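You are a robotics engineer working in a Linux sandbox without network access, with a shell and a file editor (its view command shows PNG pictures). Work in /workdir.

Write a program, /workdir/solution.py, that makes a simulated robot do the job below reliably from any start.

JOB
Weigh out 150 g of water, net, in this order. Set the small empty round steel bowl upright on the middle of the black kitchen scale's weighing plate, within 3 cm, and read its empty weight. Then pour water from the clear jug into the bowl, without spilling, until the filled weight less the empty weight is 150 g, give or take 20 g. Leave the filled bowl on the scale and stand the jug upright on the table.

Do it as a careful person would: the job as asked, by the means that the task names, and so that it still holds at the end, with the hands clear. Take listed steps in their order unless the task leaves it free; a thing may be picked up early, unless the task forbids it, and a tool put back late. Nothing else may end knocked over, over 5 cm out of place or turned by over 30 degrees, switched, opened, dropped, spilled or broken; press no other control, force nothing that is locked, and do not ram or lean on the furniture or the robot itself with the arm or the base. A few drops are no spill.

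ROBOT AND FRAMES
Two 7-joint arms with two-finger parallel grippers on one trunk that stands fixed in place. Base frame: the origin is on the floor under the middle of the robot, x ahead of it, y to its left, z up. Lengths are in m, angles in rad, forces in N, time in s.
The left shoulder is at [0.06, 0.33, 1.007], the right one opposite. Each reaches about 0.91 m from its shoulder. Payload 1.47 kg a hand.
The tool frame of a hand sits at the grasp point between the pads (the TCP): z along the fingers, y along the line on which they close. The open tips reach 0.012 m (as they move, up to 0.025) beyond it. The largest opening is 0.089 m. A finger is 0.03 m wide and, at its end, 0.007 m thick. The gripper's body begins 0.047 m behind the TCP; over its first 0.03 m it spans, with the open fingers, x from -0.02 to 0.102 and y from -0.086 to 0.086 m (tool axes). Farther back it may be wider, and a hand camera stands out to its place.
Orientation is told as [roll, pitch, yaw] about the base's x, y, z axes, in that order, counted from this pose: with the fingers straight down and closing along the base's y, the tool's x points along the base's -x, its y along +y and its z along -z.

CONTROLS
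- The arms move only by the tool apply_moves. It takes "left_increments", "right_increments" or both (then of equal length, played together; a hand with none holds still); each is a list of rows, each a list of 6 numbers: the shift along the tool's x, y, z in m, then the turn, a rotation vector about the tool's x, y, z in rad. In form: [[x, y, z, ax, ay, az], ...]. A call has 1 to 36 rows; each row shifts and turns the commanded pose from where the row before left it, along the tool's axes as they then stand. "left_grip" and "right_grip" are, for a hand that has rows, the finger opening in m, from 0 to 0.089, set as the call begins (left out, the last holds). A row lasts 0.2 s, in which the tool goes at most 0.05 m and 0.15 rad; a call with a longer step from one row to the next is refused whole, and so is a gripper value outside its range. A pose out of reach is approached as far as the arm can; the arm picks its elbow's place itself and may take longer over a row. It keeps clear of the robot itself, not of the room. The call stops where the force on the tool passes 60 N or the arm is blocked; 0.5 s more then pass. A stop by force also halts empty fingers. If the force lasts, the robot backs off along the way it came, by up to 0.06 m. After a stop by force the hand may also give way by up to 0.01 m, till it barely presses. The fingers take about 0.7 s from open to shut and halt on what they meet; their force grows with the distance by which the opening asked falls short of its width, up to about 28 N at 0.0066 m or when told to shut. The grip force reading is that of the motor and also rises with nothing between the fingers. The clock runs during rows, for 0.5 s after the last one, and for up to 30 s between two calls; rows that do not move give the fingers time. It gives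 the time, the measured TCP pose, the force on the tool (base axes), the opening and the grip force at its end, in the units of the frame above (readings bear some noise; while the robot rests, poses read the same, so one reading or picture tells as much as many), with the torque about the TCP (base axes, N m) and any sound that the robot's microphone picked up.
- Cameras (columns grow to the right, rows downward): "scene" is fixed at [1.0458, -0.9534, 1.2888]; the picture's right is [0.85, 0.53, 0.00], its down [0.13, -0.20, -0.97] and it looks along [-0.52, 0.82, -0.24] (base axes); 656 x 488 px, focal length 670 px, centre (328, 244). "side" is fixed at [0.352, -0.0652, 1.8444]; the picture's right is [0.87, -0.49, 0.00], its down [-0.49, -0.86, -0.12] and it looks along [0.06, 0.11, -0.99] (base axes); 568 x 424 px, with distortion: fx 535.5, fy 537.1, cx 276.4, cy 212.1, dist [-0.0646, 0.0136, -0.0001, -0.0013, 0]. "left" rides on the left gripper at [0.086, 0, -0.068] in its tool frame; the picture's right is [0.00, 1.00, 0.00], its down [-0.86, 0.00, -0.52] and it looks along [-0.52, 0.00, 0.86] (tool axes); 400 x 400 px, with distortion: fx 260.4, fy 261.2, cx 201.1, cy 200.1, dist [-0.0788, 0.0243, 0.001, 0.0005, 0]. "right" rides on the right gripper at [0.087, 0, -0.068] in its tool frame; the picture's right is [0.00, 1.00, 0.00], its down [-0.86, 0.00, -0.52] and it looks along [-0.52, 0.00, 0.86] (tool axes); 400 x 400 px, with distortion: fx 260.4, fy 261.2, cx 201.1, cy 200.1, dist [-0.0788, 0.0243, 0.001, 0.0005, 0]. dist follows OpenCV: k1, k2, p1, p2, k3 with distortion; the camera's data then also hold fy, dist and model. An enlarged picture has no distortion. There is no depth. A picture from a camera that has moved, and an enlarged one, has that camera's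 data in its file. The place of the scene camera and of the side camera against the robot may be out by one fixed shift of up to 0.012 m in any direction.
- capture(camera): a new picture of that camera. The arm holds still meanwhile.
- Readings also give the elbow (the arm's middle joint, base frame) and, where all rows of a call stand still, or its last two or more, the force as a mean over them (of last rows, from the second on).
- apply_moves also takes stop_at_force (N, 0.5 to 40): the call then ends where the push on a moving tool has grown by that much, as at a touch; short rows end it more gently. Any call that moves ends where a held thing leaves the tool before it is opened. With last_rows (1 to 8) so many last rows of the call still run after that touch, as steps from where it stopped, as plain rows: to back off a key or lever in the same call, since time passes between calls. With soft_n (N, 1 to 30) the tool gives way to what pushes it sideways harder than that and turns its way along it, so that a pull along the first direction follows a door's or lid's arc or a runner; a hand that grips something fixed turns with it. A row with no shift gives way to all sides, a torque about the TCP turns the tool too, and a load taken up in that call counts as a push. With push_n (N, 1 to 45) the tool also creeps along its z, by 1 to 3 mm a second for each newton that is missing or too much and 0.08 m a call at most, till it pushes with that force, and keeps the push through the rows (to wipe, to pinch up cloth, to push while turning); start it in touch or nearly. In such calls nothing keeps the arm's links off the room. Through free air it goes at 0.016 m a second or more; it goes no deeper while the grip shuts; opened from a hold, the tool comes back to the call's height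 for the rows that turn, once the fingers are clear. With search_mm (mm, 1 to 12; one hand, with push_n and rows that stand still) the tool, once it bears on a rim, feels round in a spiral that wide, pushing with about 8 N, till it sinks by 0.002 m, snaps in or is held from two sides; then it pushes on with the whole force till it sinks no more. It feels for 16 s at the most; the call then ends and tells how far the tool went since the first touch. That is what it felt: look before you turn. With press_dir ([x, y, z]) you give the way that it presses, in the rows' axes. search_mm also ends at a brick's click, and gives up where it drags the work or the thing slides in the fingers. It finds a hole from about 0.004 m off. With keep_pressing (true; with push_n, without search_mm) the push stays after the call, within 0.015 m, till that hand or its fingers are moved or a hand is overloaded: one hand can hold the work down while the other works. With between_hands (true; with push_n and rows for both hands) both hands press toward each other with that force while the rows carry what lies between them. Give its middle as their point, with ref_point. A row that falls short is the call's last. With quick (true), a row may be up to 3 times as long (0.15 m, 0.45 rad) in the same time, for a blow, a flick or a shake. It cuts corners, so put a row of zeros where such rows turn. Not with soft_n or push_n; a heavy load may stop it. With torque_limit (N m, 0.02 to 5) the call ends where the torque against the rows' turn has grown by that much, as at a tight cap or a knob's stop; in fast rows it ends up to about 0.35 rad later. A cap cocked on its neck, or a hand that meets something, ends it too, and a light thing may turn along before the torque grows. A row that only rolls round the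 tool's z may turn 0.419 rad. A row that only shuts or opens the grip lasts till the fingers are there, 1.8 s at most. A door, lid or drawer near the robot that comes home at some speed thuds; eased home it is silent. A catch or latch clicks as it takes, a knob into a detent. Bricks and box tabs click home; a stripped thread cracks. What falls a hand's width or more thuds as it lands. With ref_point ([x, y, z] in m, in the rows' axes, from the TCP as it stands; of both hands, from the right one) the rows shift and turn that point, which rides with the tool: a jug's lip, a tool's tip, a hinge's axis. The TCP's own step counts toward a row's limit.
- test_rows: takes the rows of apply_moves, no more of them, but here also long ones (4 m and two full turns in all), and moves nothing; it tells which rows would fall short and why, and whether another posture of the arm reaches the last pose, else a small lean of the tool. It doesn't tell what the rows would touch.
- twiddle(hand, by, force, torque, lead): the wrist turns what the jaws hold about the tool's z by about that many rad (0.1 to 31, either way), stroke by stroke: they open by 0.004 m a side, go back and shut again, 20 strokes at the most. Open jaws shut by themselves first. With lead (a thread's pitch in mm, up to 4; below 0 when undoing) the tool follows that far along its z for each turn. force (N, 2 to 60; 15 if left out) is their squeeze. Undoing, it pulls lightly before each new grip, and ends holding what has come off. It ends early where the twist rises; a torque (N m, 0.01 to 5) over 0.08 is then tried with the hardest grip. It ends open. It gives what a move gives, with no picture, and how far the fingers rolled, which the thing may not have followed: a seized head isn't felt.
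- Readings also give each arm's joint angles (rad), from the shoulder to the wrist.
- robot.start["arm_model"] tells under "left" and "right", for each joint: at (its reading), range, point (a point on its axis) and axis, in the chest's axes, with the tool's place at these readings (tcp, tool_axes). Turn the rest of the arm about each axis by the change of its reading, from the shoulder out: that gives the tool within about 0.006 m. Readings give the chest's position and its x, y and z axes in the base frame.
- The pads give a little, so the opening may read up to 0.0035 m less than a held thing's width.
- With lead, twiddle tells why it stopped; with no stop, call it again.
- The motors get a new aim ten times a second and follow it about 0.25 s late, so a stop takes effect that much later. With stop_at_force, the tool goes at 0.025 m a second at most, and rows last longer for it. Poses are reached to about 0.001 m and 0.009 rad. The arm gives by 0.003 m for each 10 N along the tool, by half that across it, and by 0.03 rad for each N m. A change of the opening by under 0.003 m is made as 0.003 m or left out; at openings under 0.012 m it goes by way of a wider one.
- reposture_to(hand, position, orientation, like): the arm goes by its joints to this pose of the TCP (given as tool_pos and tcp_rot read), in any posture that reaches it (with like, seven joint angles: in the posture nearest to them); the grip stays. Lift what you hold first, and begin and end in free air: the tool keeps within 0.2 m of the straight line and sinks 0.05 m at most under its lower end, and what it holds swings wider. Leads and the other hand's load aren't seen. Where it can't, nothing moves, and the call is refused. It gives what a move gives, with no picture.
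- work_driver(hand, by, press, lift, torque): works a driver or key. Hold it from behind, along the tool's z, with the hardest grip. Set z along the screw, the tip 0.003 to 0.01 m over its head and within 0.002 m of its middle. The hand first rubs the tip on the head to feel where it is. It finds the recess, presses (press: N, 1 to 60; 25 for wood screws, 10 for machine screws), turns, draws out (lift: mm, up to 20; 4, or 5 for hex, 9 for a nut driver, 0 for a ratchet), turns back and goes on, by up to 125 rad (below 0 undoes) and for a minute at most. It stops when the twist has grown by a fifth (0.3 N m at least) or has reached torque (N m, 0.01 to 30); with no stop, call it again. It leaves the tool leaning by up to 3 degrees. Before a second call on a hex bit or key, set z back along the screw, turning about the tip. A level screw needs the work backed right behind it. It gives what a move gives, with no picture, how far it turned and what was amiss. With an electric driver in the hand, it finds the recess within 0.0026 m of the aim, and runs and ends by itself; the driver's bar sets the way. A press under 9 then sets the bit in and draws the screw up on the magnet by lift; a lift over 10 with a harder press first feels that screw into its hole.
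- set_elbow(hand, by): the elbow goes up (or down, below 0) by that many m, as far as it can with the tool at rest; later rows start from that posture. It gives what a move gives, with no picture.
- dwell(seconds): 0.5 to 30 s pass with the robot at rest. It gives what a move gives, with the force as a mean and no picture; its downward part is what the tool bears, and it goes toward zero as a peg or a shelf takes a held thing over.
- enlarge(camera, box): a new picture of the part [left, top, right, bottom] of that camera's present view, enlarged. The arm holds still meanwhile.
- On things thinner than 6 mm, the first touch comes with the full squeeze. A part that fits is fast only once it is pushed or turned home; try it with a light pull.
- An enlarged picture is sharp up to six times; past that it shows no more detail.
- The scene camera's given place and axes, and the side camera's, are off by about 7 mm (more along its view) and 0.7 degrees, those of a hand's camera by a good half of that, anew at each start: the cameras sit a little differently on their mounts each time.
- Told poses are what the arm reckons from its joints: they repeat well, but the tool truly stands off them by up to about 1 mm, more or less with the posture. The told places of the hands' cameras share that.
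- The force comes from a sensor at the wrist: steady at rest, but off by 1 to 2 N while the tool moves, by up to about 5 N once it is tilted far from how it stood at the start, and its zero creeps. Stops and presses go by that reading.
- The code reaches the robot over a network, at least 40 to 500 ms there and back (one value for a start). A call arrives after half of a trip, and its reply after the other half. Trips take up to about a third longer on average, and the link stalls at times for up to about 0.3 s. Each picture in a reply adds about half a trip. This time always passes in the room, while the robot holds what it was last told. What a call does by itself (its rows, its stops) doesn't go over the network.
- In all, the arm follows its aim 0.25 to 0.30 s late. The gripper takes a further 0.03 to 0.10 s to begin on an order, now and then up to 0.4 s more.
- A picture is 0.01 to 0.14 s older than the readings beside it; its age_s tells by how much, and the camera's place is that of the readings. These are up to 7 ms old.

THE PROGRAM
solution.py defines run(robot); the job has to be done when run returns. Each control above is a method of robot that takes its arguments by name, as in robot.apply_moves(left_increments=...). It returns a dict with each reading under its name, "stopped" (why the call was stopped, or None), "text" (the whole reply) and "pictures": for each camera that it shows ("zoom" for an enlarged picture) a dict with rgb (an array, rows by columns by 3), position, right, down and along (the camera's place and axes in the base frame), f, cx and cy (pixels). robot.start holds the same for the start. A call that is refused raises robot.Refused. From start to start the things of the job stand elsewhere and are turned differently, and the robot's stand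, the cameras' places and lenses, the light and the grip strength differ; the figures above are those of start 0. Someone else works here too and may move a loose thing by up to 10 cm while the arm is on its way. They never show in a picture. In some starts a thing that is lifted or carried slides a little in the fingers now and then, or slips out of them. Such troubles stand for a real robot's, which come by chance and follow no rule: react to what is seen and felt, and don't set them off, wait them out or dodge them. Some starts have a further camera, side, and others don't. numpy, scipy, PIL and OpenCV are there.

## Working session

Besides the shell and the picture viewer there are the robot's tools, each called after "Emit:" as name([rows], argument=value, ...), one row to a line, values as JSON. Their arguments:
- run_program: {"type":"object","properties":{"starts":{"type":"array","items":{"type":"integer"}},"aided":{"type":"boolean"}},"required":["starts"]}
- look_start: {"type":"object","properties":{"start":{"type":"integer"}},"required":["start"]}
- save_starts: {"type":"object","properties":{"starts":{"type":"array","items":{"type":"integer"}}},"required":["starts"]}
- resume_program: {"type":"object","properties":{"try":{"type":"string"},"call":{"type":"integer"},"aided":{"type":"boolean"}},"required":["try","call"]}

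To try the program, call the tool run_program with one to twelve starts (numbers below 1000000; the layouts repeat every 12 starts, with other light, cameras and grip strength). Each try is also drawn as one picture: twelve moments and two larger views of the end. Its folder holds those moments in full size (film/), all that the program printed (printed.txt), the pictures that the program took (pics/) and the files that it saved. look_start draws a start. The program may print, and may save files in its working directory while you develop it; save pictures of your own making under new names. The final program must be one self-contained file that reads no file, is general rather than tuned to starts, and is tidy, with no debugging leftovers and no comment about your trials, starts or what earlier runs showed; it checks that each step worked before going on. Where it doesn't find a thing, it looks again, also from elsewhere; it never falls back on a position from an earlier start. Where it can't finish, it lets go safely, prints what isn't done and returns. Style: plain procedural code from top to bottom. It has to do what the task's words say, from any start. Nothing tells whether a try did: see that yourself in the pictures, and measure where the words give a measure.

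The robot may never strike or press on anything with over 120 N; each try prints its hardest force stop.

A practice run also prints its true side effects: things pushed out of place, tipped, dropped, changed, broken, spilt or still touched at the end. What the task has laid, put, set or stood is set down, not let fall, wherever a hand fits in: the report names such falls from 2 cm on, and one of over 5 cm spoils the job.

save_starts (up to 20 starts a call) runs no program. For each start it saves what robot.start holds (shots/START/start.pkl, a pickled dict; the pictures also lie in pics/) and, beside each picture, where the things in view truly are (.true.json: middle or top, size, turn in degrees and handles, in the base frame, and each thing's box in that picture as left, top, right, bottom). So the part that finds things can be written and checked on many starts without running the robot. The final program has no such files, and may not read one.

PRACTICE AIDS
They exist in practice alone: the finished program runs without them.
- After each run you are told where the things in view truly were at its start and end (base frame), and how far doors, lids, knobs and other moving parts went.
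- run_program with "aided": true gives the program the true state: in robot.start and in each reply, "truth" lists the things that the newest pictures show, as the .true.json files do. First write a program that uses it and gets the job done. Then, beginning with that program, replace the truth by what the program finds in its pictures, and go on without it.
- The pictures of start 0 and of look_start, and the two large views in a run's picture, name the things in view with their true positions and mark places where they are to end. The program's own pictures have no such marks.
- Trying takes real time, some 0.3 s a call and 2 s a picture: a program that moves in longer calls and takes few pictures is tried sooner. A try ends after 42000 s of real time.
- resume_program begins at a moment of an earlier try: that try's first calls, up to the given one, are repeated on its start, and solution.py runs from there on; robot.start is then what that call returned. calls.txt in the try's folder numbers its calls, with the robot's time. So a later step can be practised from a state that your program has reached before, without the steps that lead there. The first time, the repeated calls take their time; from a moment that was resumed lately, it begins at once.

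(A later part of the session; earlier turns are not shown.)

```bash
cd /workdir
cut -c1-260 runs/013_start0/log.txt | grep -v '^display'
```

```text
r 7.8 [0.348, -0.353, 1.194] F [-0.3, 0.1, 0.0] gap 0.0888 q [-0.0, -0.5, -0.1, 1.8, 0.1, 1.9, 1.0] e-0.33  
r 10.2 [0.35, -0.389, 1.2] F [-0.3, 0.2, 0.2] gap 0.0888 q [-0.3, -0.6, -0.1, 1.9, 0.2, 1.8, 1.8] e-0.30  
l 11.5 [0.34, 0.17, 1.19] F [-0.5, 0.1, -0.1] gap 0.0888 q [1.1, -0.5, -0.3, 1.8, -0.2, 1.8, -2.4] e0.42  
feel left [ 0.38282037 -0.11522222  0.845     ] 0.06162463940666355
l 13.8 [0.34, 0.17, 1.19] F [0.0, -0.1, -0.1] gap 0.0 q [1.1, -0.5, -0.3, 1.8, -0.2, 1.8, -2.4] e0.42  
l 16.6 [0.382, -0.116, 1.05] F [0.0, -0.2, -0.5] gap 0.0 q [1.1, 0.3, -0.2, 1.5, 0.1, 1.4, -2.2] e0.22  
l 18.1 [0.382, -0.115, 1.005] F [0.1, -0.4, -0.2] gap 0.0 q [1.1, 0.3, -0.2, 1.6, 0.1, 1.3, -2.2] e0.22  
l 24.7 [0.382, -0.115, 0.871] F [0.0, 0.0, 0.0] gap 0.0 q [1.1, 0.4, -0.2, 1.9, 0.1, 0.9, -2.3] e0.19  
l 27.8 [0.382, -0.115, 0.848] F [0.0, 0.0, 0.8] gap 0.0 q [1.1, 0.4, -0.2, 1.9, 0.1, 0.9, -2.3] e0.19 ['stopped in row 12 (left hand): the force on the tool changed by as much as was asked; the '] 
l 30.2 [0.382, -0.115, 1.049] F [0.1, -0.1, -0.2] gap 0.0 q [1.1, 0.2, -0.2, 1.5, 0.0, 1.4, -2.2] e0.23  
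l 33.1 [0.34, 0.171, 1.189] F [-0.2, 0.0, 0.0] gap 0.0 q [1.0, -0.5, -0.3, 1.8, -0.1, 1.8, -2.5] e0.41  
l 34.5 [0.34, 0.17, 1.19] F [-0.2, 0.2, -0.1] gap 0.0888 q [1.0, -0.5, -0.3, 1.8, -0.1, 1.8, -2.5] e0.41  
felt True 0.8233 off -0.0006999999999999229
r 35.7 [0.35, -0.39, 1.2] F [-0.7, 0.0, 0.2] gap 0.0888 q [-0.3, -0.6, -0.1, 1.9, 0.2, 1.8, 1.8] e-0.31  
l 36.9 [0.341, 0.17, 1.19] F [-0.2, -0.3, 0.1] gap 0.0888 q [1.0, -0.5, -0.3, 1.8, -0.1, 1.8, -2.5] e0.41  
plan right [[210.0, -90.0, 0.0], [240.0, -90.0, 0.0]] 0.17 [[0.562, -0.163], [0.612, 0.087], [0.582, 0.127]]
r 43.0 [0.492, -0.202, 1.051] F [-0.8, 0.6, 0.5] gap 0.0888 q [0.1, -0.3, 0.2, 2.2, 0.2, 1.0, 1.2] e-0.32  
r 44.5 [0.492, -0.204, 1.0] F [-0.7, 0.7, 0.5] gap 0.0888 q [0.1, -0.3, 0.2, 2.3, 0.2, 0.9, 1.2] e-0.32  
r 45.7 [0.492, -0.204, 1.0] F [-0.7, 0.5, 0.4] gap 0.0547 q [0.1, -0.3, 0.2, 2.3, 0.2, 0.9, 1.2] e-0.32  
r 47.1 [0.482, -0.21, 0.943] F [-0.4, 0.5, 0.2] gap 0.0547 q [0.1, -0.2, 0.2, 2.4, 0.2, 0.7, 1.2] e-0.32   <bowl [0.621, -0.141, 0.864] foot 0.824 yaw -88.0 tilt 0>
r 50.0 [0.492, -0.204, 0.9] F [-0.6, 0.5, 0.4] gap 0.0547 q [0.1, -0.1, 0.2, 2.5, 0.2, 0.6, 1.2] e-0.32  
r 51.3 [0.492, -0.203, 0.9] F [-0.6, 0.5, 0.5] gap 0.0 q [0.1, -0.1, 0.2, 2.5, 0.2, 0.6, 1.2] e-0.32  
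carried False
r 52.5 [0.492, -0.203, 0.9] F [-0.7, 0.3, 0.4] gap 0.0504 q [0.1, -0.1, 0.2, 2.5, 0.2, 0.6, 1.2] e-0.32  
r 54.1 [0.483, -0.209, 0.959] F [-0.9, 0.5, -0.1] gap 0.0504 q [0.1, -0.3, 0.2, 2.4, 0.2, 0.7, 1.2] e-0.32  
r 55.9 [0.482, -0.209, 1.051] F [-0.9, 0.0, 0.3] gap 0.0504 q [0.0, -0.3, 0.2, 2.2, 0.2, 1.0, 1.2] e-0.32  
r 59.1 [0.351, -0.39, 1.2] F [-0.6, 0.5, -0.2] gap 0.0504 q [-0.3, -0.5, -0.1, 1.9, 0.2, 1.8, 1.8] e-0.30  
r 60.4 [0.351, -0.39, 1.2] F [-0.5, 0.4, 0.1] gap 0.0888 q [-0.3, -0.6, -0.1, 1.9, 0.2, 1.8, 1.8] e-0.30  
l 61.6 [0.34, 0.17, 1.19] F [-0.1, 0.1, -0.2] gap 0.0888 q [1.0, -0.5, -0.3, 1.8, -0.1, 1.8, -2.5] e0.41  
plan right [[210.0, -90.0, 0.0], [240.0, -90.0, 0.0]] 0.17 [[0.621, -0.141], [0.602, 0.109], [0.582, 0.127]]
r 67.5 [0.551, -0.181, 1.05] F [-1.0, 0.7, 0.3] gap 0.0888 q [0.0, -0.1, 0.3, 2.0, 0.1, 1.0, 1.3] e-0.32  
r 69.0 [0.551, -0.182, 1.0] F [-0.5, 0.2, 0.5] gap 0.0888 q [0.0, -0.1, 0.3, 2.1, 0.1, 0.9, 1.3] e-0.32  
r 70.3 [0.551, -0.182, 1.0] F [-0.5, 0.7, 0.6] gap 0.0547 q [0.0, -0.1, 0.3, 2.1, 0.1, 0.9, 1.3] e-0.32  
r 71.8 [0.541, -0.187, 0.944] F [-0.8, 0.3, 0.6] gap 0.0547 q [0.0, -0.0, 0.3, 2.2, 0.1, 0.7, 1.2] e-0.32  
r 74.8 [0.551, -0.181, 0.9] F [-0.7, 0.4, 0.5] gap 0.0547 q [0.0, 0.1, 0.3, 2.2, 0.1, 0.6, 1.3] e-0.31  
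r 76.1 [0.551, -0.181, 0.9] F [-0.6, 0.4, 0.2] gap 0.0189 q [0.0, 0.1, 0.3, 2.2, 0.1, 0.6, 1.3] e-0.31   <bowl [0.631, -0.135, 0.864] foot 0.824 yaw -88.0 tilt 0>
r 77.9 [0.551, -0.182, 0.941] F [-0.7, 0.5, -1.9] gap 0.0189 q [0.0, 0.0, 0.3, 2.2, 0.1, 0.7, 1.3] e-0.32   <bowl [0.629, -0.136, 0.903] foot 0.861 yaw -87.0 tilt 1>
r 80.7 [0.545, 0.052, 0.942] F [-1.0, 0.3, -1.8] gap 0.0189 q [0.3, 0.4, 0.4, 1.8, -0.1, 0.8, 1.5] e-0.27   <bowl [0.609, 0.117, 0.901] foot 0.858 yaw -71.0 tilt 1>
r 82.8 [0.541, 0.057, 0.941] F [-1.0, 0.5, -1.5] gap 0.0189 q [0.3, 0.4, 0.5, 1.7, -0.1, 0.8, 1.2] e-0.27   <bowl [0.586, 0.137, 0.9] foot 0.856 yaw -56.0 tilt 2>
carried True
r 85.8 [0.541, 0.055, 0.922] F [-1.0, -0.1, -1.6] gap 0.0189 q [0.3, 0.4, 0.4, 1.8, -0.1, 0.8, 1.2] e-0.27 ['stopped in row 12 (right hand): the force on the tool changed by as much as was asked; the']  <bowl [0.586, 0.136, 0.883] foot 0.841 yaw -56.0 tilt 1>
touch 0.022500000000000075
r 87.0 [0.542, 0.057, 0.923] F [-0.7, 0.8, 0.3] gap 0.0504 q [0.3, 0.4, 0.4, 1.8, -0.1, 0.8, 1.2] e-0.27   <bowl [0.587, 0.138, 0.882] foot 0.842 yaw -56.0 tilt 0>
r 88.7 [0.536, 0.048, 0.981] F [-0.9, 0.4, -0.3] gap 0.0504 q [0.2, 0.3, 0.5, 1.7, -0.0, 0.9, 1.2] e-0.28  
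r 90.3 [0.536, 0.048, 1.05] F [-0.8, 0.7, 0.1] gap 0.0504 q [0.2, 0.3, 0.5, 1.6, -0.0, 1.1, 1.2] e-0.28  
r 94.3 [0.351, -0.39, 1.202] F [-0.6, 0.5, 0.3] gap 0.0504 q [-0.3, -0.6, -0.1, 1.9, 0.2, 1.8, 1.8] e-0.31  
r 95.6 [0.351, -0.39, 1.202] F [-0.6, 0.7, 0.5] gap 0.0888 q [-0.3, -0.6, -0.1, 1.9, 0.2, 1.8, 1.8] e-0.31  
l 96.8 [0.34, 0.17, 1.19] F [0.1, 0.3, 0.0] gap 0.0888 q [1.0, -0.5, -0.3, 1.8, -0.1, 1.8, -2.5] e0.41  
r 101.3 [0.56, -0.174, 1.127] F [-0.9, 0.3, 0.6] gap 0.0888 q [-0.0, 0.1, 0.3, 1.5, 0.1, 1.5, 2.0] e-0.32  
r 105.9 [0.35, -0.391, 1.2] F [-0.4, 0.5, 0.2] gap 0.0888 q [-0.3, -0.6, -0.1, 1.9, 0.2, 1.7, 1.8] e-0.30  
shift [ 0.392 -0.06 ] False
l 111.7 [0.444, 0.099, 1.049] F [-0.2, 0.2, 0.3] gap 0.0888 q [0.6, 0.0, -0.1, 1.8, 0.0, 1.5, 0.3] e0.30  
l 112.9 [0.445, 0.1, 1.049] F [-0.2, 0.0, 0.0] gap 0.0888 q [0.6, 0.0, -0.1, 1.8, 0.0, 1.5, 0.3] e0.30  
l 114.7 [0.445, 0.1, 1.049] F [-0.1, 0.1, 0.3] gap 0.0547 q [0.6, 0.0, -0.1, 1.8, 0.0, 1.5, 0.3] e0.30  
l 116.2 [0.444, 0.1, 1.005] F [0.0, 0.0, 0.4] gap 0.0547 q [0.6, 0.0, -0.1, 1.9, 0.0, 1.4, 0.3] e0.30  
l 119.6 [0.445, 0.1, 0.948] F [0.1, -0.1, 0.0] gap 0.0547 q [0.6, 0.1, -0.1, 2.0, 0.0, 1.2, 0.3] e0.30  
l 120.8 [0.445, 0.1, 0.948] F [-0.3, 0.0, 0.2] gap 0.032 q [0.6, 0.1, -0.1, 2.0, 0.0, 1.2, 0.3] e0.30  
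l 122.8 [0.428, 0.104, 0.95] F [1.6, 0.3, 0.8] gap 0.032 q [0.6, -0.0, -0.0, 2.1, 0.0, 1.2, 0.3] e0.30   < jug [0.371, 0.117, 0.896] foot 0.824 yaw -13.0 tilt 0>
l 123.9 [0.427, 0.104, 0.949] F [0.8, -0.2, 0.2] gap 0.0211 q [0.6, -0.0, -0.1, 2.1, 0.0, 1.2, 0.3] e0.30  
l 125.1 [0.427, 0.104, 0.963] F [-0.2, 0.1, -5.3] gap 0.0211 q [0.6, -0.0, -0.0, 2.1, 0.0, 1.2, 0.3] e0.31   < jug [0.37, 0.118, 0.91] foot 0.837 yaw -13.0 tilt 1>
l 127.1 [0.397, 0.014, 0.966] F [0.1, 0.3, -5.0] gap 0.0211 q [0.7, 0.1, 0.1, 1.9, 0.1, 1.3, 0.5] e0.28   < jug [0.34, 0.026, 0.912] foot 0.84 yaw -13.0 tilt 0>
l 129.2 [0.462, -0.076, 0.963] F [-0.1, 0.2, -5.0] gap 0.0211 q [0.8, 0.5, 0.0, 1.4, 0.1, 1.4, 0.5] e0.21   < jug [0.405, -0.063, 0.91] foot 0.837 yaw -13.0 tilt 1>
l 134.6 [0.32, -0.067, 0.965] F [0.0, -0.1, -2.9] gap 0.0216 q [0.6, -0.0, 0.4, 2.1, -0.1, 1.0, -1.9] e0.29   < jug [0.378, -0.06, 0.898] foot 0.822 yaw -174.0 tilt 2>
l 136.0 [0.32, -0.067, 0.965] F [-0.9, 0.0, -1.7] gap 0.0216 q [0.6, -0.0, 0.4, 2.1, -0.1, 1.0, -1.9] e0.29 ['stopped in row 4 (left hand): the force on the tool changed by as much as was asked; the c'] 
l 137.2 [0.32, -0.066, 0.964] F [-0.3, 0.0, 0.1] gap 0.0552 q [0.6, -0.0, 0.4, 2.1, -0.1, 1.0, -1.9] e0.29   < jug [0.378, -0.057, 0.896] foot 0.824 yaw -177.0 tilt 0>
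l 139.4 [0.308, -0.068, 1.064] F [-0.1, 0.0, 0.1] gap 0.0552 q [0.6, -0.1, 0.4, 1.9, -0.1, 1.3, -2.0] e0.30  
l 140.8 [0.308, -0.067, 1.065] F [-0.3, 0.1, -0.1] gap 0.0888 q [0.6, -0.1, 0.4, 1.9, -0.1, 1.3, -2.0] e0.30  
l 143.6 [0.295, -0.014, 1.057] F [0.2, -0.1, 0.0] gap 0.0888 q [0.6, -0.2, 0.4, 2.0, 0.1, 1.4, -1.3] e0.32  
l 144.8 [0.295, -0.014, 1.057] F [-0.3, 0.0, 0.2] gap 0.0339 q [0.6, -0.2, 0.4, 2.0, 0.1, 1.4, -1.3] e0.32  
l 148.7 [0.295, -0.013, 1.038] F [-0.4, 0.4, 0.3] gap 0.0339 q [0.8, -0.5, -0.3, 2.9, 2.0, 1.1, -2.5] e0.41  
l 151.2 [0.295, -0.012, 0.926] F [-0.3, 0.3, 0.1] gap 0.0339 q [0.8, 0.0, -0.3, 2.9, 2.1, 1.5, -2.9] e0.30  
l 154.2 [0.297, -0.058, 0.93] F [-0.8, 0.8, 0.3] gap 0.0339 q [0.9, 0.1, -0.3, 2.8, 2.2, 1.4, -2.9] e0.29   < jug [0.378, -0.059, 0.896] foot 0.824 yaw -176.0 tilt 0>
l 155.4 [0.298, -0.059, 0.93] F [-0.6, 0.5, 0.1] gap 0.0112 q [0.9, 0.1, -0.3, 2.8, 2.2, 1.4, -2.9] e0.29  
r 158.1 [0.56, -0.175, 1.129] F [-0.6, 0.3, 0.5] gap 0.0888 q [-0.0, 0.1, 0.3, 1.5, 0.1, 1.5, 2.0] e-0.32  
l 159.9 [0.297, -0.058, 0.969] F [-0.6, 0.3, -5.0] gap 0.0112 q [0.9, -0.1, -0.2, 2.8, 2.2, 1.3, -2.8] e0.32   < jug [0.377, -0.059, 0.933] foot 0.857 yaw -175.0 tilt 2>
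l 162.3 [0.34, -0.0, 0.968] F [-0.5, 0.2, -4.9] gap 0.0112 q [0.9, -0.3, -0.2, 3.0, 2.8, 1.1, -3.0] e0.37   < jug [0.411, 0.035, 0.932] foot 0.857 yaw -148.0 tilt 2>
weight 5.1000000000000005
l 166.1 [0.425, 0.048, 1.052] F [-0.5, 0.2, -4.8] gap 0.0112 q [0.9, -0.5, -0.5, 2.8, 2.4, 0.8, -2.1] e0.42   <bowl [0.591, 0.14, 0.882] foot 0.842 yaw -56.0 tilt 0> < jug [0.459, 0.062, 0.972] foot 0.859 yaw -148.0 tilt 43>
l 168.1 [0.428, 0.05, 1.054] F [-0.6, 0.2, -4.7] gap 0.0099 q [0.9, -0.5, -0.5, 2.7, 2.4, 0.8, -2.0] e0.42   < jug [0.46, 0.063, 0.975] foot 0.862 yaw -148.0 tilt 47>
POUR 45.0 0 168.1
l 170.3 [0.433, 0.052, 1.057] F [-0.3, 0.1, -5.0] gap 0.0099 q [0.9, -0.5, -0.5, 2.7, 2.3, 0.8, -1.9] e0.42   < jug [0.461, 0.063, 0.976] foot 0.863 yaw -148.0 tilt 50>
POUR 48.0 0 170.3
l 172.5 [0.438, 0.055, 1.06] F [-0.3, 0.2, -4.7] gap 0.0099 q [0.9, -0.5, -0.5, 2.7, 2.3, 0.8, -1.9] e0.43   < jug [0.462, 0.065, 0.978] foot 0.865 yaw -147.0 tilt 52>
POUR 51.0 0 172.5
l 174.7 [0.442, 0.058, 1.066] F [-0.3, 0.2, -5.0] gap 0.0099 q [0.9, -0.5, -0.5, 2.7, 2.3, 0.8, -1.8] e0.43   < jug [0.463, 0.065, 0.982] foot 0.869 yaw -147.0 tilt 56>
POUR 54.0 0 174.7
l 176.9 [0.447, 0.06, 1.068] F [-0.5, 0.1, -5.0] gap 0.0099 q [0.9, -0.5, -0.6, 2.7, 2.3, 0.8, -1.7] e0.43   < jug [0.464, 0.066, 0.983] foot 0.871 yaw -147.0 tilt 58>
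POUR 57.0 27 176.9
l 179.1 [0.452, 0.063, 1.07] F [-0.6, 0.0, -4.5] gap 0.0099 q [0.9, -0.5, -0.6, 2.7, 2.3, 0.8, -1.7] e0.43   < jug [0.466, 0.067, 0.985] foot 0.874 yaw -147.0 tilt 60>
POUR 59.0 57 179.1
l 181.4 [0.454, 0.065, 1.071] F [-0.3, 0.2, -4.2] gap 0.0099 q [1.0, -0.5, -0.6, 2.7, 2.2, 0.8, -1.6] e0.43   < jug [0.466, 0.067, 0.986] foot 0.875 yaw -147.0 tilt 63>
POUR 61.0 80 181.4
l 183.6 [0.458, 0.067, 1.074] F [-0.6, 0.2, -3.9] gap 0.0099 q [1.0, -0.5, -0.6, 2.7, 2.2, 0.7, -1.6] e0.43   < jug [0.468, 0.069, 0.988] foot 0.878 yaw -146.0 tilt 64>
POUR 62.6 106 183.6
l 185.8 [0.46, 0.068, 1.074] F [-0.5, 0.3, -3.7] gap 0.0099 q [1.0, -0.5, -0.6, 2.7, 2.2, 0.8, -1.6] e0.43   < jug [0.469, 0.068, 0.989] foot 0.879 yaw -147.0 tilt 65>
POUR 63.5 132 185.8
l 188.1 [0.46, 0.069, 1.075] F [-0.3, 0.3, -3.6] gap 0.0099 q [1.0, -0.5, -0.6, 2.7, 2.2, 0.8, -1.6] e0.43  
POUR 64.0 146 188.1
l 189.9 [0.434, 0.054, 1.058] F [-0.7, 0.3, -2.9] gap 0.0099 q [0.9, -0.5, -0.5, 2.7, 2.3, 0.8, -1.9] e0.42   < jug [0.461, 0.065, 0.977] foot 0.864 yaw -147.0 tilt 51>
POUR net 151
l 193.5 [0.422, 0.046, 1.049] F [-0.4, 0.5, -3.4] gap 0.0099 q [0.9, -0.5, -0.5, 2.8, 2.4, 0.8, -2.1] e0.42   < jug [0.46, 0.063, 0.973] foot 0.861 yaw -148.0 tilt 42>
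l 196.7 [0.34, -0.001, 0.969] F [-0.5, 0.2, -3.5] gap 0.0099 q [0.9, -0.3, -0.2, 3.0, 2.7, 1.1, -3.0] e0.37   < jug [0.412, 0.036, 0.937] foot 0.859 yaw -148.0 tilt 3>
l 198.5 [0.298, -0.058, 0.955] F [-0.7, 0.2, -2.9] gap 0.0099 q [0.9, -0.1, -0.3, 2.8, 2.2, 1.3, -2.8] e0.31   < jug [0.378, -0.058, 0.923] foot 0.845 yaw -175.0 tilt 3>
l 201.9 [0.298, -0.059, 0.93] F [-1.0, 0.8, -1.9] gap 0.0099 q [0.9, 0.1, -0.3, 2.8, 2.2, 1.4, -2.9] e0.29 ['stopped in row 14 (left hand): the force on the tool changed by as much as was asked; the ']  < jug [0.378, -0.058, 0.898] foot 0.822 yaw -175.0 tilt 2
l 202.9 [0.298, -0.058, 0.93] F [-0.4, 0.1, -0.1] gap 0.0344 q [0.9, 0.1, -0.3, 2.8, 2.2, 1.4, -2.9] e0.29   < jug [0.378, -0.059, 0.896] foot 0.824 yaw -178.0 tilt 0>
l 204.9 [0.296, -0.008, 0.928] F [-0.4, 0.3, 0.1] gap 0.0344 q [0.8, 0.0, -0.3, 2.9, 2.0, 1.5, -2.9] e0.31  
l 206.9 [0.295, -0.009, 1.051] F [-0.5, 0.3, 0.0] gap 0.0344 q [0.8, -0.5, -0.3, 2.9, 2.0, 1.1, -2.5] e0.41  
l 213.7 [0.34, 0.171, 1.19] F [-0.4, -0.1, 0.1] gap 0.0344 q [0.7, -0.4, -0.1, 1.8, -0.1, 1.8, -2.6] e0.38  
l 215.1 [0.34, 0.171, 1.19] F [-0.3, -0.3, 0.0] gap 0.0888 q [0.7, -0.4, -0.1, 1.8, -0.1, 1.8, -2.6] e0.38  
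```

View /workdir/runs/013_start0/film.png

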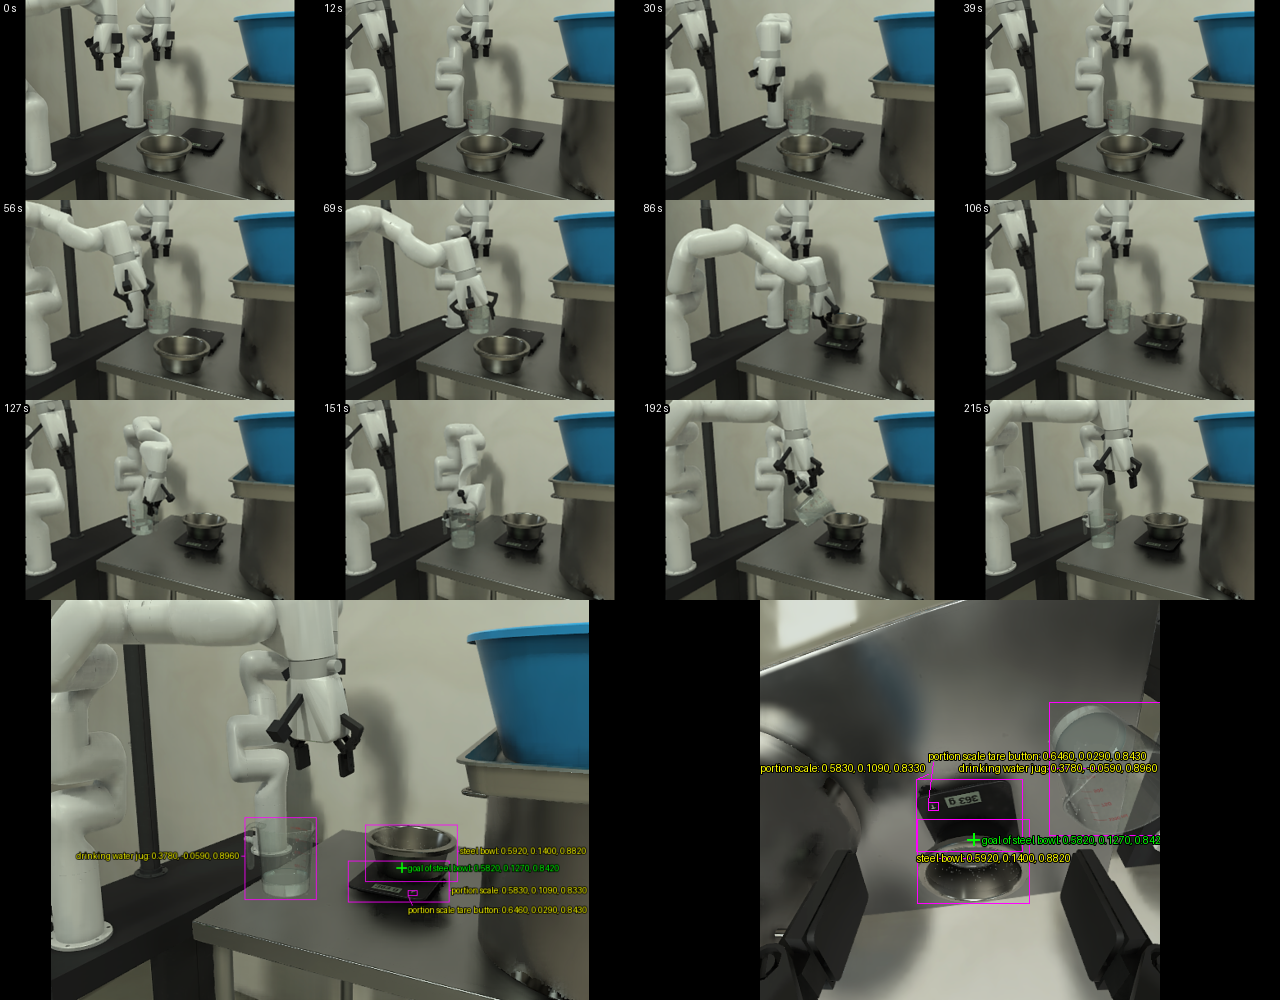

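```bash
cd /workdir && cat > lg.sh <<'EOF'
#!/bin/bash
grep -v '^display' $1/log.txt | sed -E "s/\['stopped in row [0-9]+ \((left|right) hand\): the force on the tool changed[^]]*\]/TOUCH/; s/, /,/g; s/([[ ,-])0\./\1./g; s/ +/ /g"
EOF
chmod +x lg.sh; ./lg.sh runs/013_start4 | grep -E '<|plan|felt|feel|POUR|shift|weight|touch|carried|\[.s|reach' | sed -E 's/ F \[[^]]*\]//' | cut -c1-230; echo; ./lg.sh runs/013_start11 | grep -E '<|plan|felt|feel|POUR|shift|weight|touch|carried|\[.s|reach' | sed -E 's/ F \[[^]]*\]//'| cut -c1-230; grep display runs/013_start11/log.txt | tail -3
```

```text
feel right [.46879674 .10288627 .845 ] .36813600225736043
felt True .8179 off -9.999999999998899e-05
plan left [[210.0,-90.0,.0],[210.0,-90.0,.0]] .04 [[.463,-.089],[.603,.091],[.634,.154]]
l 64.6 [.392,-.13,.894] gap .0189 q [1.1,.4,-.1,1.8,-.3,1.0,.1] e0.19 <bowl [.474,-.086,.858] foot .818 yaw -97.0 tilt 0>
l 66.7 [.393,-.129,.937] gap .0189 q [1.1,.3,-.1,1.7,-.2,1.1,.1] e0.20 <bowl [.473,-.085,.898] foot .855 yaw -97.0 tilt 1>
l 69.7 [.533,.051,.936] gap .0189 q [.8,.2,-.2,1.9,-.2,.9,-.3] e0.25 <bowl [.614,.095,.899] foot .856 yaw -97.0 tilt 1>
l 72.9 [.564,.113,.935] gap .0189 q [.7,.2,-.3,1.9,-.2,.9,-.5] e0.27 <bowl [.644,.156,.897] foot .853 yaw -97.0 tilt 2>
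carried True
l 76.3 [.563,.112,.914] gap .0189 q [.7,.2,-.3,2.0,-.2,.8,-.4] e0.26 TOUCH <bowl [.644,.156,.877] foot .835 yaw -97.0 tilt 1>
touch .020300000000000096
l 77.5 [.564,.113,.915] gap .05 q [.7,.2,-.3,2.0,-.2,.8,-.4] e0.26 <bowl [.646,.157,.876] foot .836 yaw -97.0 tilt 0>
shift [ .444 -.06 ] True
l 121.5 [.342,.22,.944] gap .0318 q [.2,-.7,.2,2.7,.1,1.0,.1] e0.35 < jug [.399,.21,.89] foot .818 yaw 171.0 tilt 0>
l 122.8 [.343,.22,.943] gap .0213 q [.2,-.7,.2,2.7,.1,1.0,.1] e0.35 < jug [.401,.21,.89] foot .818 yaw 170.0 tilt 0>
l 124.4 [.342,.221,.958] gap .0213 q [.2,-.7,.2,2.7,.1,1.0,.1] e0.35 < jug [.4,.211,.905] foot .832 yaw 170.0 tilt 0>
l 127.0 [.333,.072,.958] gap .0213 q [.3,-.5,.5,2.5,.2,.9,.5] e0.33 < jug [.391,.061,.905] foot .832 yaw 170.0 tilt 0>
l 129.5 [.373,-.047,.957] gap .0213 q [.2,.0,.7,2.1,-.1,.9,.8] e0.29 < jug [.431,-.058,.904] foot .831 yaw 170.0 tilt 0>
l 131.4 [.373,-.066,.959] gap .0213 q [.2,.1,.7,2.0,-.2,1.0,1.2] e0.28 < jug [.431,-.061,.905] foot .832 yaw -175.0 tilt 0>
l 134.4 [.373,-.066,.943] gap .0213 q [.3,.1,.7,2.0,-.2,1.0,1.2] e0.28 TOUCH < jug [.431,-.061,.89] foot .818 yaw -175.0 tilt 0>
l 165.5 [.35,-.065,.963] gap .0109 q [.5,.0,.1,2.6,2.2,1.3,-2.8] e0.30 < jug [.43,-.063,.928] foot .852 yaw -175.0 tilt 2>
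l 168.3 [.408,.003,.963] gap .0112 q [.5,-.1,.1,2.8,2.7,1.2,-2.9] e0.32 < jug [.477,.043,.928] foot .852 yaw -146.0 tilt 2>
weight 5.6
l 172.4 [.491,.057,1.045] gap .0109 q [.4,-.2,-.1,2.6,2.4,1.0,-1.9] e0.34 <bowl [.65,.16,.876] foot .836 yaw -98.0 tilt 0> < jug [.524,.073,.966] foot .854 yaw -146.0 tilt 44>
l 174.6 [.493,.059,1.048] gap .0109 q [.4,-.2,-.1,2.6,2.4,1.0,-1.9] e0.34 < jug [.522,.072,.967] foot .854 yaw -147.0 tilt 47>
POUR 45.0 0 174.6
l 177.4 [.498,.063,1.052] gap .0109 q [.4,-.2,-.1,2.6,2.3,1.0,-1.8] e0.34 < jug [.523,.074,.969] foot .856 yaw -146.0 tilt 50>
POUR 48.0 0 177.4
l 180.2 [.501,.064,1.055] gap .0109 q [.4,-.2,-.1,2.6,2.3,1.0,-1.7] e0.34 < jug [.524,.073,.972] foot .859 yaw -146.0 tilt 52>
POUR 51.0 0 180.2
l 183.1 [.506,.068,1.058] gap .0109 q [.4,-.2,-.1,2.6,2.3,1.0,-1.7] e0.34 < jug [.526,.076,.974] foot .861 yaw -146.0 tilt 55>
POUR 54.0 0 183.1
l 185.8 [.512,.071,1.062] gap .0109 q [.4,-.2,-.1,2.6,2.3,1.0,-1.6] e0.34 < jug [.53,.077,.977] foot .865 yaw -146.0 tilt 57>
POUR 57.0 2 185.8
l 188.5 [.515,.074,1.064] gap .0109 q [.4,-.2,-.1,2.6,2.3,1.0,-1.6] e0.34 < jug [.529,.078,.978] foot .866 yaw -147.0 tilt 59>
POUR 59.0 40 188.5
l 191.1 [.518,.076,1.066] gap .0109 q [.4,-.2,-.1,2.5,2.3,1.0,-1.5] e0.34 < jug [.531,.078,.98] foot .869 yaw -146.0 tilt 61>
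POUR 61.0 64 191.1
l 193.8 [.522,.078,1.068] gap .0109 q [.4,-.2,-.1,2.5,2.3,1.0,-1.5] e0.34 < jug [.532,.078,.982] foot .871 yaw -146.0 tilt 63>
POUR 62.9 88 193.8
l 196.6 [.524,.08,1.069] gap .0109 q [.4,-.2,-.1,2.5,2.2,1.0,-1.4] e0.34 < jug [.532,.08,.982] foot .872 yaw -147.0 tilt 64>
POUR 64.3 114 196.6
l 199.3 [.527,.082,1.07] gap .0109 q [.4,-.2,-.1,2.5,2.3,1.0,-1.4] e0.34 < jug [.533,.08,.983] foot .874 yaw -146.0 tilt 65>
POUR 65.1 140 199.3
POUR 65.6 154 202.0
l 204.4 [.501,.065,1.055] gap .0109 q [.4,-.2,-.1,2.6,2.3,1.0,-1.7] e0.34 < jug [.525,.075,.972] foot .859 yaw -147.0 tilt 51>
POUR net 157
l 211.3 [.488,.055,1.042] gap .0109 q [.4,-.2,-.1,2.6,2.4,1.0,-2.0] e0.34 < jug [.524,.074,.965] foot .854 yaw -146.0 tilt 40>
l 214.8 [.409,.003,.964] gap .0109 q [.4,-.1,.1,2.8,2.7,1.2,-2.9] e0.32 < jug [.478,.043,.93] foot .855 yaw -146.0 tilt 1>
l 217.1 [.35,-.064,.947] gap .0109 q [.4,.1,.1,2.6,2.2,1.3,-2.8] e0.29 < jug [.43,-.062,.913] foot .838 yaw -175.0 tilt 1>
l 220.7 [.35,-.065,.922] gap .0109 q [.4,.2,.1,2.6,2.2,1.4,-2.9] e0.28 TOUCH < jug [.431,-.063,.89] foot .818 yaw -175.0 tilt 0>

feel left [ .49738511 -.042 .845 ] .2724450622033814
felt True .8216 off -.00039999999999995595
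plan left [[210.0,-90.0,18.0],[270.0,-90.0,18.0]] .62 [[.649,-.062],[.693,.158],[.643,.272]]
l 54.0 [.579,-.103,.898] gap .0188 q [1.2,.6,-.6,1.7,.3,.6,-.5] e0.15 <bowl [.66,-.061,.863] foot .822 yaw -122.0 tilt 0>
l 55.9 [.578,-.102,.94] gap .0188 q [1.2,.6,-.6,1.6,.3,.7,-.5] e0.16 <bowl [.659,-.06,.905] foot .863 yaw -122.0 tilt 0>
l 58.7 [.653,.088,.941] gap .0188 q [1.2,.5,-.9,1.8,.3,.7,-.3] e0.18 <bowl [.702,.165,.907] foot .865 yaw -92.0 tilt 1>
l 61.3 [.643,.191,.939] gap .0188 q [1.3,.6,-1.1,1.8,.2,.8,.1] e0.17 <bowl [.648,.279,.898] foot .849 yaw -63.0 tilt 5>
carried True
l 64.2 [.643,.191,.92] gap .0188 q [1.3,.6,-1.1,1.8,.3,.8,.1] e0.17 TOUCH <bowl [.649,.281,.883] foot .838 yaw -64.0 tilt 2>
touch .02190000000000014
l 65.5 [.643,.19,.921] gap .0496 q [1.3,.6,-1.1,1.8,.3,.8,.1] e0.17 <bowl [.651,.281,.881] foot .84 yaw -64.0 tilt 0>
shift [ .47738511 -.06 ] True
shift [ .47738511 -.06 ] True
shift [ .47738511 -.06 ] True
l 129.2 [.465,.204,.948] gap .0321 q [1.3,-.3,-1.0,2.3,-.2,1.0,-.9] e0.41 ['hardest press of base,trunk or arm so far: 70 N','stops so far: 9'] < jug [.476,.147,.895] foot .822 yaw 101.0 tilt 0>
l 131.6 [.465,.203,.962] gap .0211 q [1.3,-.4,-1.0,2.3,-.2,1.0,-.9] e0.41 ['hardest press of base,trunk or arm so far: 70 N','stops so far: 9'] < jug [.476,.146,.909] foot .836 yaw 101.0 tilt 0>
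l 133.1 [.454,.18,.963] gap .0211 q [1.3,-.4,-1.0,2.3,-.2,1.0,-.9] e0.42 ['hardest press of base,trunk or arm so far: 70 N','stops so far: 9'] < jug [.465,.122,.911] foot .838 yaw 101.0 tilt 0>
l 135.8 [.464,.011,.962] gap .0211 q [1.6,.2,-1.0,2.0,.3,1.0,-.9] e0.26 ['hardest press of base,trunk or arm so far: 70 N','stops so far: 9'] < jug [.476,-.046,.909] foot .836 yaw 101.0 tilt 0>
l 139.3 [.406,-.067,.963] gap .0211 q [1.8,.2,-1.0,1.9,.1,1.0,.9] e0.23 ['hardest press of base,trunk or arm so far: 70 N','stops so far: 9'] < jug [.464,-.063,.91] foot .837 yaw -175.0 tilt 1>
l 142.1 [.405,-.067,.948] gap .0211 q [1.8,.2,-1.0,1.9,.1,1.0,.9] e0.22 ['hardest press of base,trunk or arm so far: 70 N','stops so far: 9','stopped in row 11 (left hand): the force on the tool changed by as much as was asked; th
shift [ .47738511 -.06 ] True
l 183.4 [.411,-.069,.948] gap .0316 q [1.2,.2,-.4,1.9,-.1,1.0,1.0] e0.24 ['hardest press of base,trunk or arm so far: 70 N','stops so far: 10'] < jug [.469,-.064,.895] foot .822 yaw -175.0 tilt 0>
l 186.1 [.413,-.068,.962] gap .0211 q [1.2,.2,-.4,1.9,-.1,1.0,1.0] e0.24 ['hardest press of base,trunk or arm so far: 70 N','stops so far: 10'] < jug [.471,-.063,.909] foot .837 yaw -175.0 tilt 0>
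l 187.4 [.405,-.069,.962] gap .0211 q [1.3,.1,-.4,1.9,-.1,1.0,1.0] e0.25 ['hardest press of base,trunk or arm so far: 70 N','stops so far: 10'] < jug [.464,-.064,.91] foot .837 yaw -175.0 tilt 0>
l 188.7 [.406,-.066,.962] gap .0211 q [1.2,.1,-.4,1.9,-.1,1.0,1.0] e0.25 ['hardest press of base,trunk or arm so far: 70 N','stops so far: 10'] < jug [.464,-.062,.909] foot .836 yaw -175.0 tilt 0>
l 192.7 [.405,-.067,.947] gap .0211 q [1.2,.2,-.4,1.9,-.1,1.0,1.0] e0.25 ['hardest press of base,trunk or arm so far: 70 N','stops so far: 10','stopped in row 11 (left hand): the force on the tool changed by as much as was asked; 
l 193.9 [.406,-.066,.948] gap .0552 q [1.2,.2,-.4,1.9,-.1,1.0,1.0] e0.25 ['hardest press of base,trunk or arm so far: 70 N','stops so far: 10'] < jug [.465,-.062,.895] foot .822 yaw -175.0 tilt 0>
l 219.8 [.385,-.066,.967] gap .0112 q [1.7,.2,-1.2,2.6,2.2,1.5,-2.6] e0.24 ['hardest press of base,trunk or arm so far: 70 N','stops so far: 10'] < jug [.464,-.064,.931] foot .855 yaw -175.0 tilt 2>
l 223.3 [.449,.082,.967] gap .0097 q [1.0,-.2,-.6,2.9,2.7,1.1,-3.1] e0.36 ['hardest press of base,trunk or arm so far: 70 N','stops so far: 10'] < jug [.509,.134,.935] foot .854 yaw -139.0 tilt 6>
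weight 6.1000000000000005
l 227.2 [.518,.151,1.049] gap .0097 q [1.0,-.4,-.8,2.6,2.4,.8,-2.1] e0.42 ['hardest press of base,trunk or arm so far: 70 N','stops so far: 10'] <bowl [.654,.284,.881] foot .84 yaw -65.0 tilt 0> < jug [.549,.175,.973] foot .86 yaw
l 229.2 [.521,.154,1.052] gap .0097 q [1.0,-.4,-.8,2.6,2.3,.8,-2.1] e0.43 ['hardest press of base,trunk or arm so far: 70 N','stops so far: 10'] < jug [.549,.174,.974] foot .86 yaw -141.0 tilt 48>
POUR 45.0 0 229.2
l 231.5 [.525,.158,1.056] gap .0097 q [1.0,-.4,-.8,2.6,2.3,.8,-2.0] e0.43 ['hardest press of base,trunk or arm so far: 70 N','stops so far: 10'] < jug [.551,.175,.976] foot .862 yaw -142.0 tilt 50>
POUR 48.0 0 231.5
l 233.8 [.528,.162,1.059] gap .0097 q [1.0,-.4,-.8,2.6,2.3,.7,-1.9] e0.43 ['hardest press of base,trunk or arm so far: 70 N','stops so far: 10'] < jug [.55,.177,.977] foot .864 yaw -142.0 tilt 53>
POUR 51.0 0 233.8
l 236.0 [.533,.166,1.062] gap .0097 q [1.0,-.4,-.8,2.6,2.3,.7,-1.9] e0.43 ['hardest press of base,trunk or arm so far: 70 N','stops so far: 10'] < jug [.552,.177,.98] foot .867 yaw -143.0 tilt 56>
POUR 54.0 3 236.0
l 238.3 [.535,.168,1.064] gap .0097 q [1.0,-.4,-.8,2.6,2.3,.7,-1.8] e0.43 ['hardest press of base,trunk or arm so far: 70 N','stops so far: 10'] < jug [.552,.178,.981] foot .868 yaw -143.0 tilt 58>
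POUR 56.0 23 238.3
l 240.6 [.538,.171,1.067] gap .0097 q [1.0,-.5,-.9,2.6,2.3,.7,-1.8] e0.44 ['hardest press of base,trunk or arm so far: 70 N','stops so far: 10'] < jug [.553,.179,.983] foot .871 yaw -143.0 tilt 60>
POUR 58.0 53 240.6
l 242.8 [.541,.175,1.069] gap .0097 q [1.0,-.5,-.9,2.6,2.2,.7,-1.7] e0.44 ['hardest press of base,trunk or arm so far: 70 N','stops so far: 10'] < jug [.554,.18,.985] foot .873 yaw -144.0 tilt 62>
POUR 60.0 76 242.8
l 245.1 [.544,.177,1.07] gap .0097 q [1.0,-.5,-.9,2.6,2.2,.7,-1.7] e0.44 ['hardest press of base,trunk or arm so far: 70 N','stops so far: 10'] < jug [.555,.18,.986] foot .874 yaw -145.0 tilt 64>
POUR 61.6 101 245.1
l 247.4 [.546,.179,1.072] gap .0097 q [1.0,-.4,-.9,2.5,2.2,.7,-1.7] e0.44 ['hardest press of base,trunk or arm so far: 70 N','stops so far: 10'] < jug [.556,.182,.987] foot .876 yaw -145.0 tilt 65>
POUR 62.7 123 247.4
l 249.7 [.546,.179,1.072] gap .0097 q [1.0,-.4,-.9,2.5,2.2,.7,-1.7] e0.44 ['hardest press of base,trunk or arm so far: 70 N','stops so far: 10'] < jug [.556,.181,.987] foot .876 yaw -145.0 tilt 66>
POUR 63.3 145 249.7
l 251.6 [.525,.159,1.056] gap .0097 q [1.0,-.4,-.8,2.6,2.3,.8,-2.0] e0.43 ['hardest press of base,trunk or arm so far: 70 N','stops so far: 10'] < jug [.549,.176,.976] foot .863 yaw -142.0 tilt 51>
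POUR net 151
l 255.1 [.516,.149,1.046] gap .0097 q [1.0,-.4,-.8,2.6,2.4,.8,-2.2] e0.42 ['hardest press of base,trunk or arm so far: 70 N','stops so far: 10'] < jug [.549,.174,.971] foot .858 yaw -140.0 tilt 42>
l 258.3 [.451,.082,.966] gap .0097 q [.9,-.2,-.6,2.9,2.7,1.1,-3.1] e0.36 ['hardest press of base,trunk or arm so far: 70 N','stops so far: 10'] < jug [.51,.135,.935] foot .854 yaw -139.0 tilt 6>
l 261.2 [.384,-.067,.952] gap .0097 q [1.0,.2,-.5,2.6,2.2,1.4,-2.7] e0.27 ['hardest press of base,trunk or arm so far: 70 N','stops so far: 10'] < jug [.464,-.065,.92] foot .834 yaw -179.0 tilt 9>
l 264.1 [.385,-.066,.933] gap .0097 q [1.0,.2,-.5,2.5,2.2,1.5,-2.8] e0.25 ['hardest press of base,trunk or arm so far: 70 N','stops so far: 10','stopped in row 11 (left hand): the force on the tool changed by as much as was asked;
l 265.1 [.385,-.066,.933] gap .0344 q [1.0,.2,-.5,2.5,2.2,1.5,-2.8] e0.25 ['hardest press of base,trunk or arm so far: 70 N','stops so far: 10'] < jug [.468,-.062,.895] foot .822 yaw -178.0 tilt 0>
display 363 1.79 [[0.67, 0.91], [0.75, 0.9], [0.68, 0.91], [0.23, 0.42]]
display 363 1.80 [[0.68, 0.91], [0.76, 0.9], [0.69, 0.91], [0.19, 0.24]]
display 363 1.79 [[0.68, 0.91], [0.76, 0.91], [0.68, 0.91], [0.26, 0.28]]
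```

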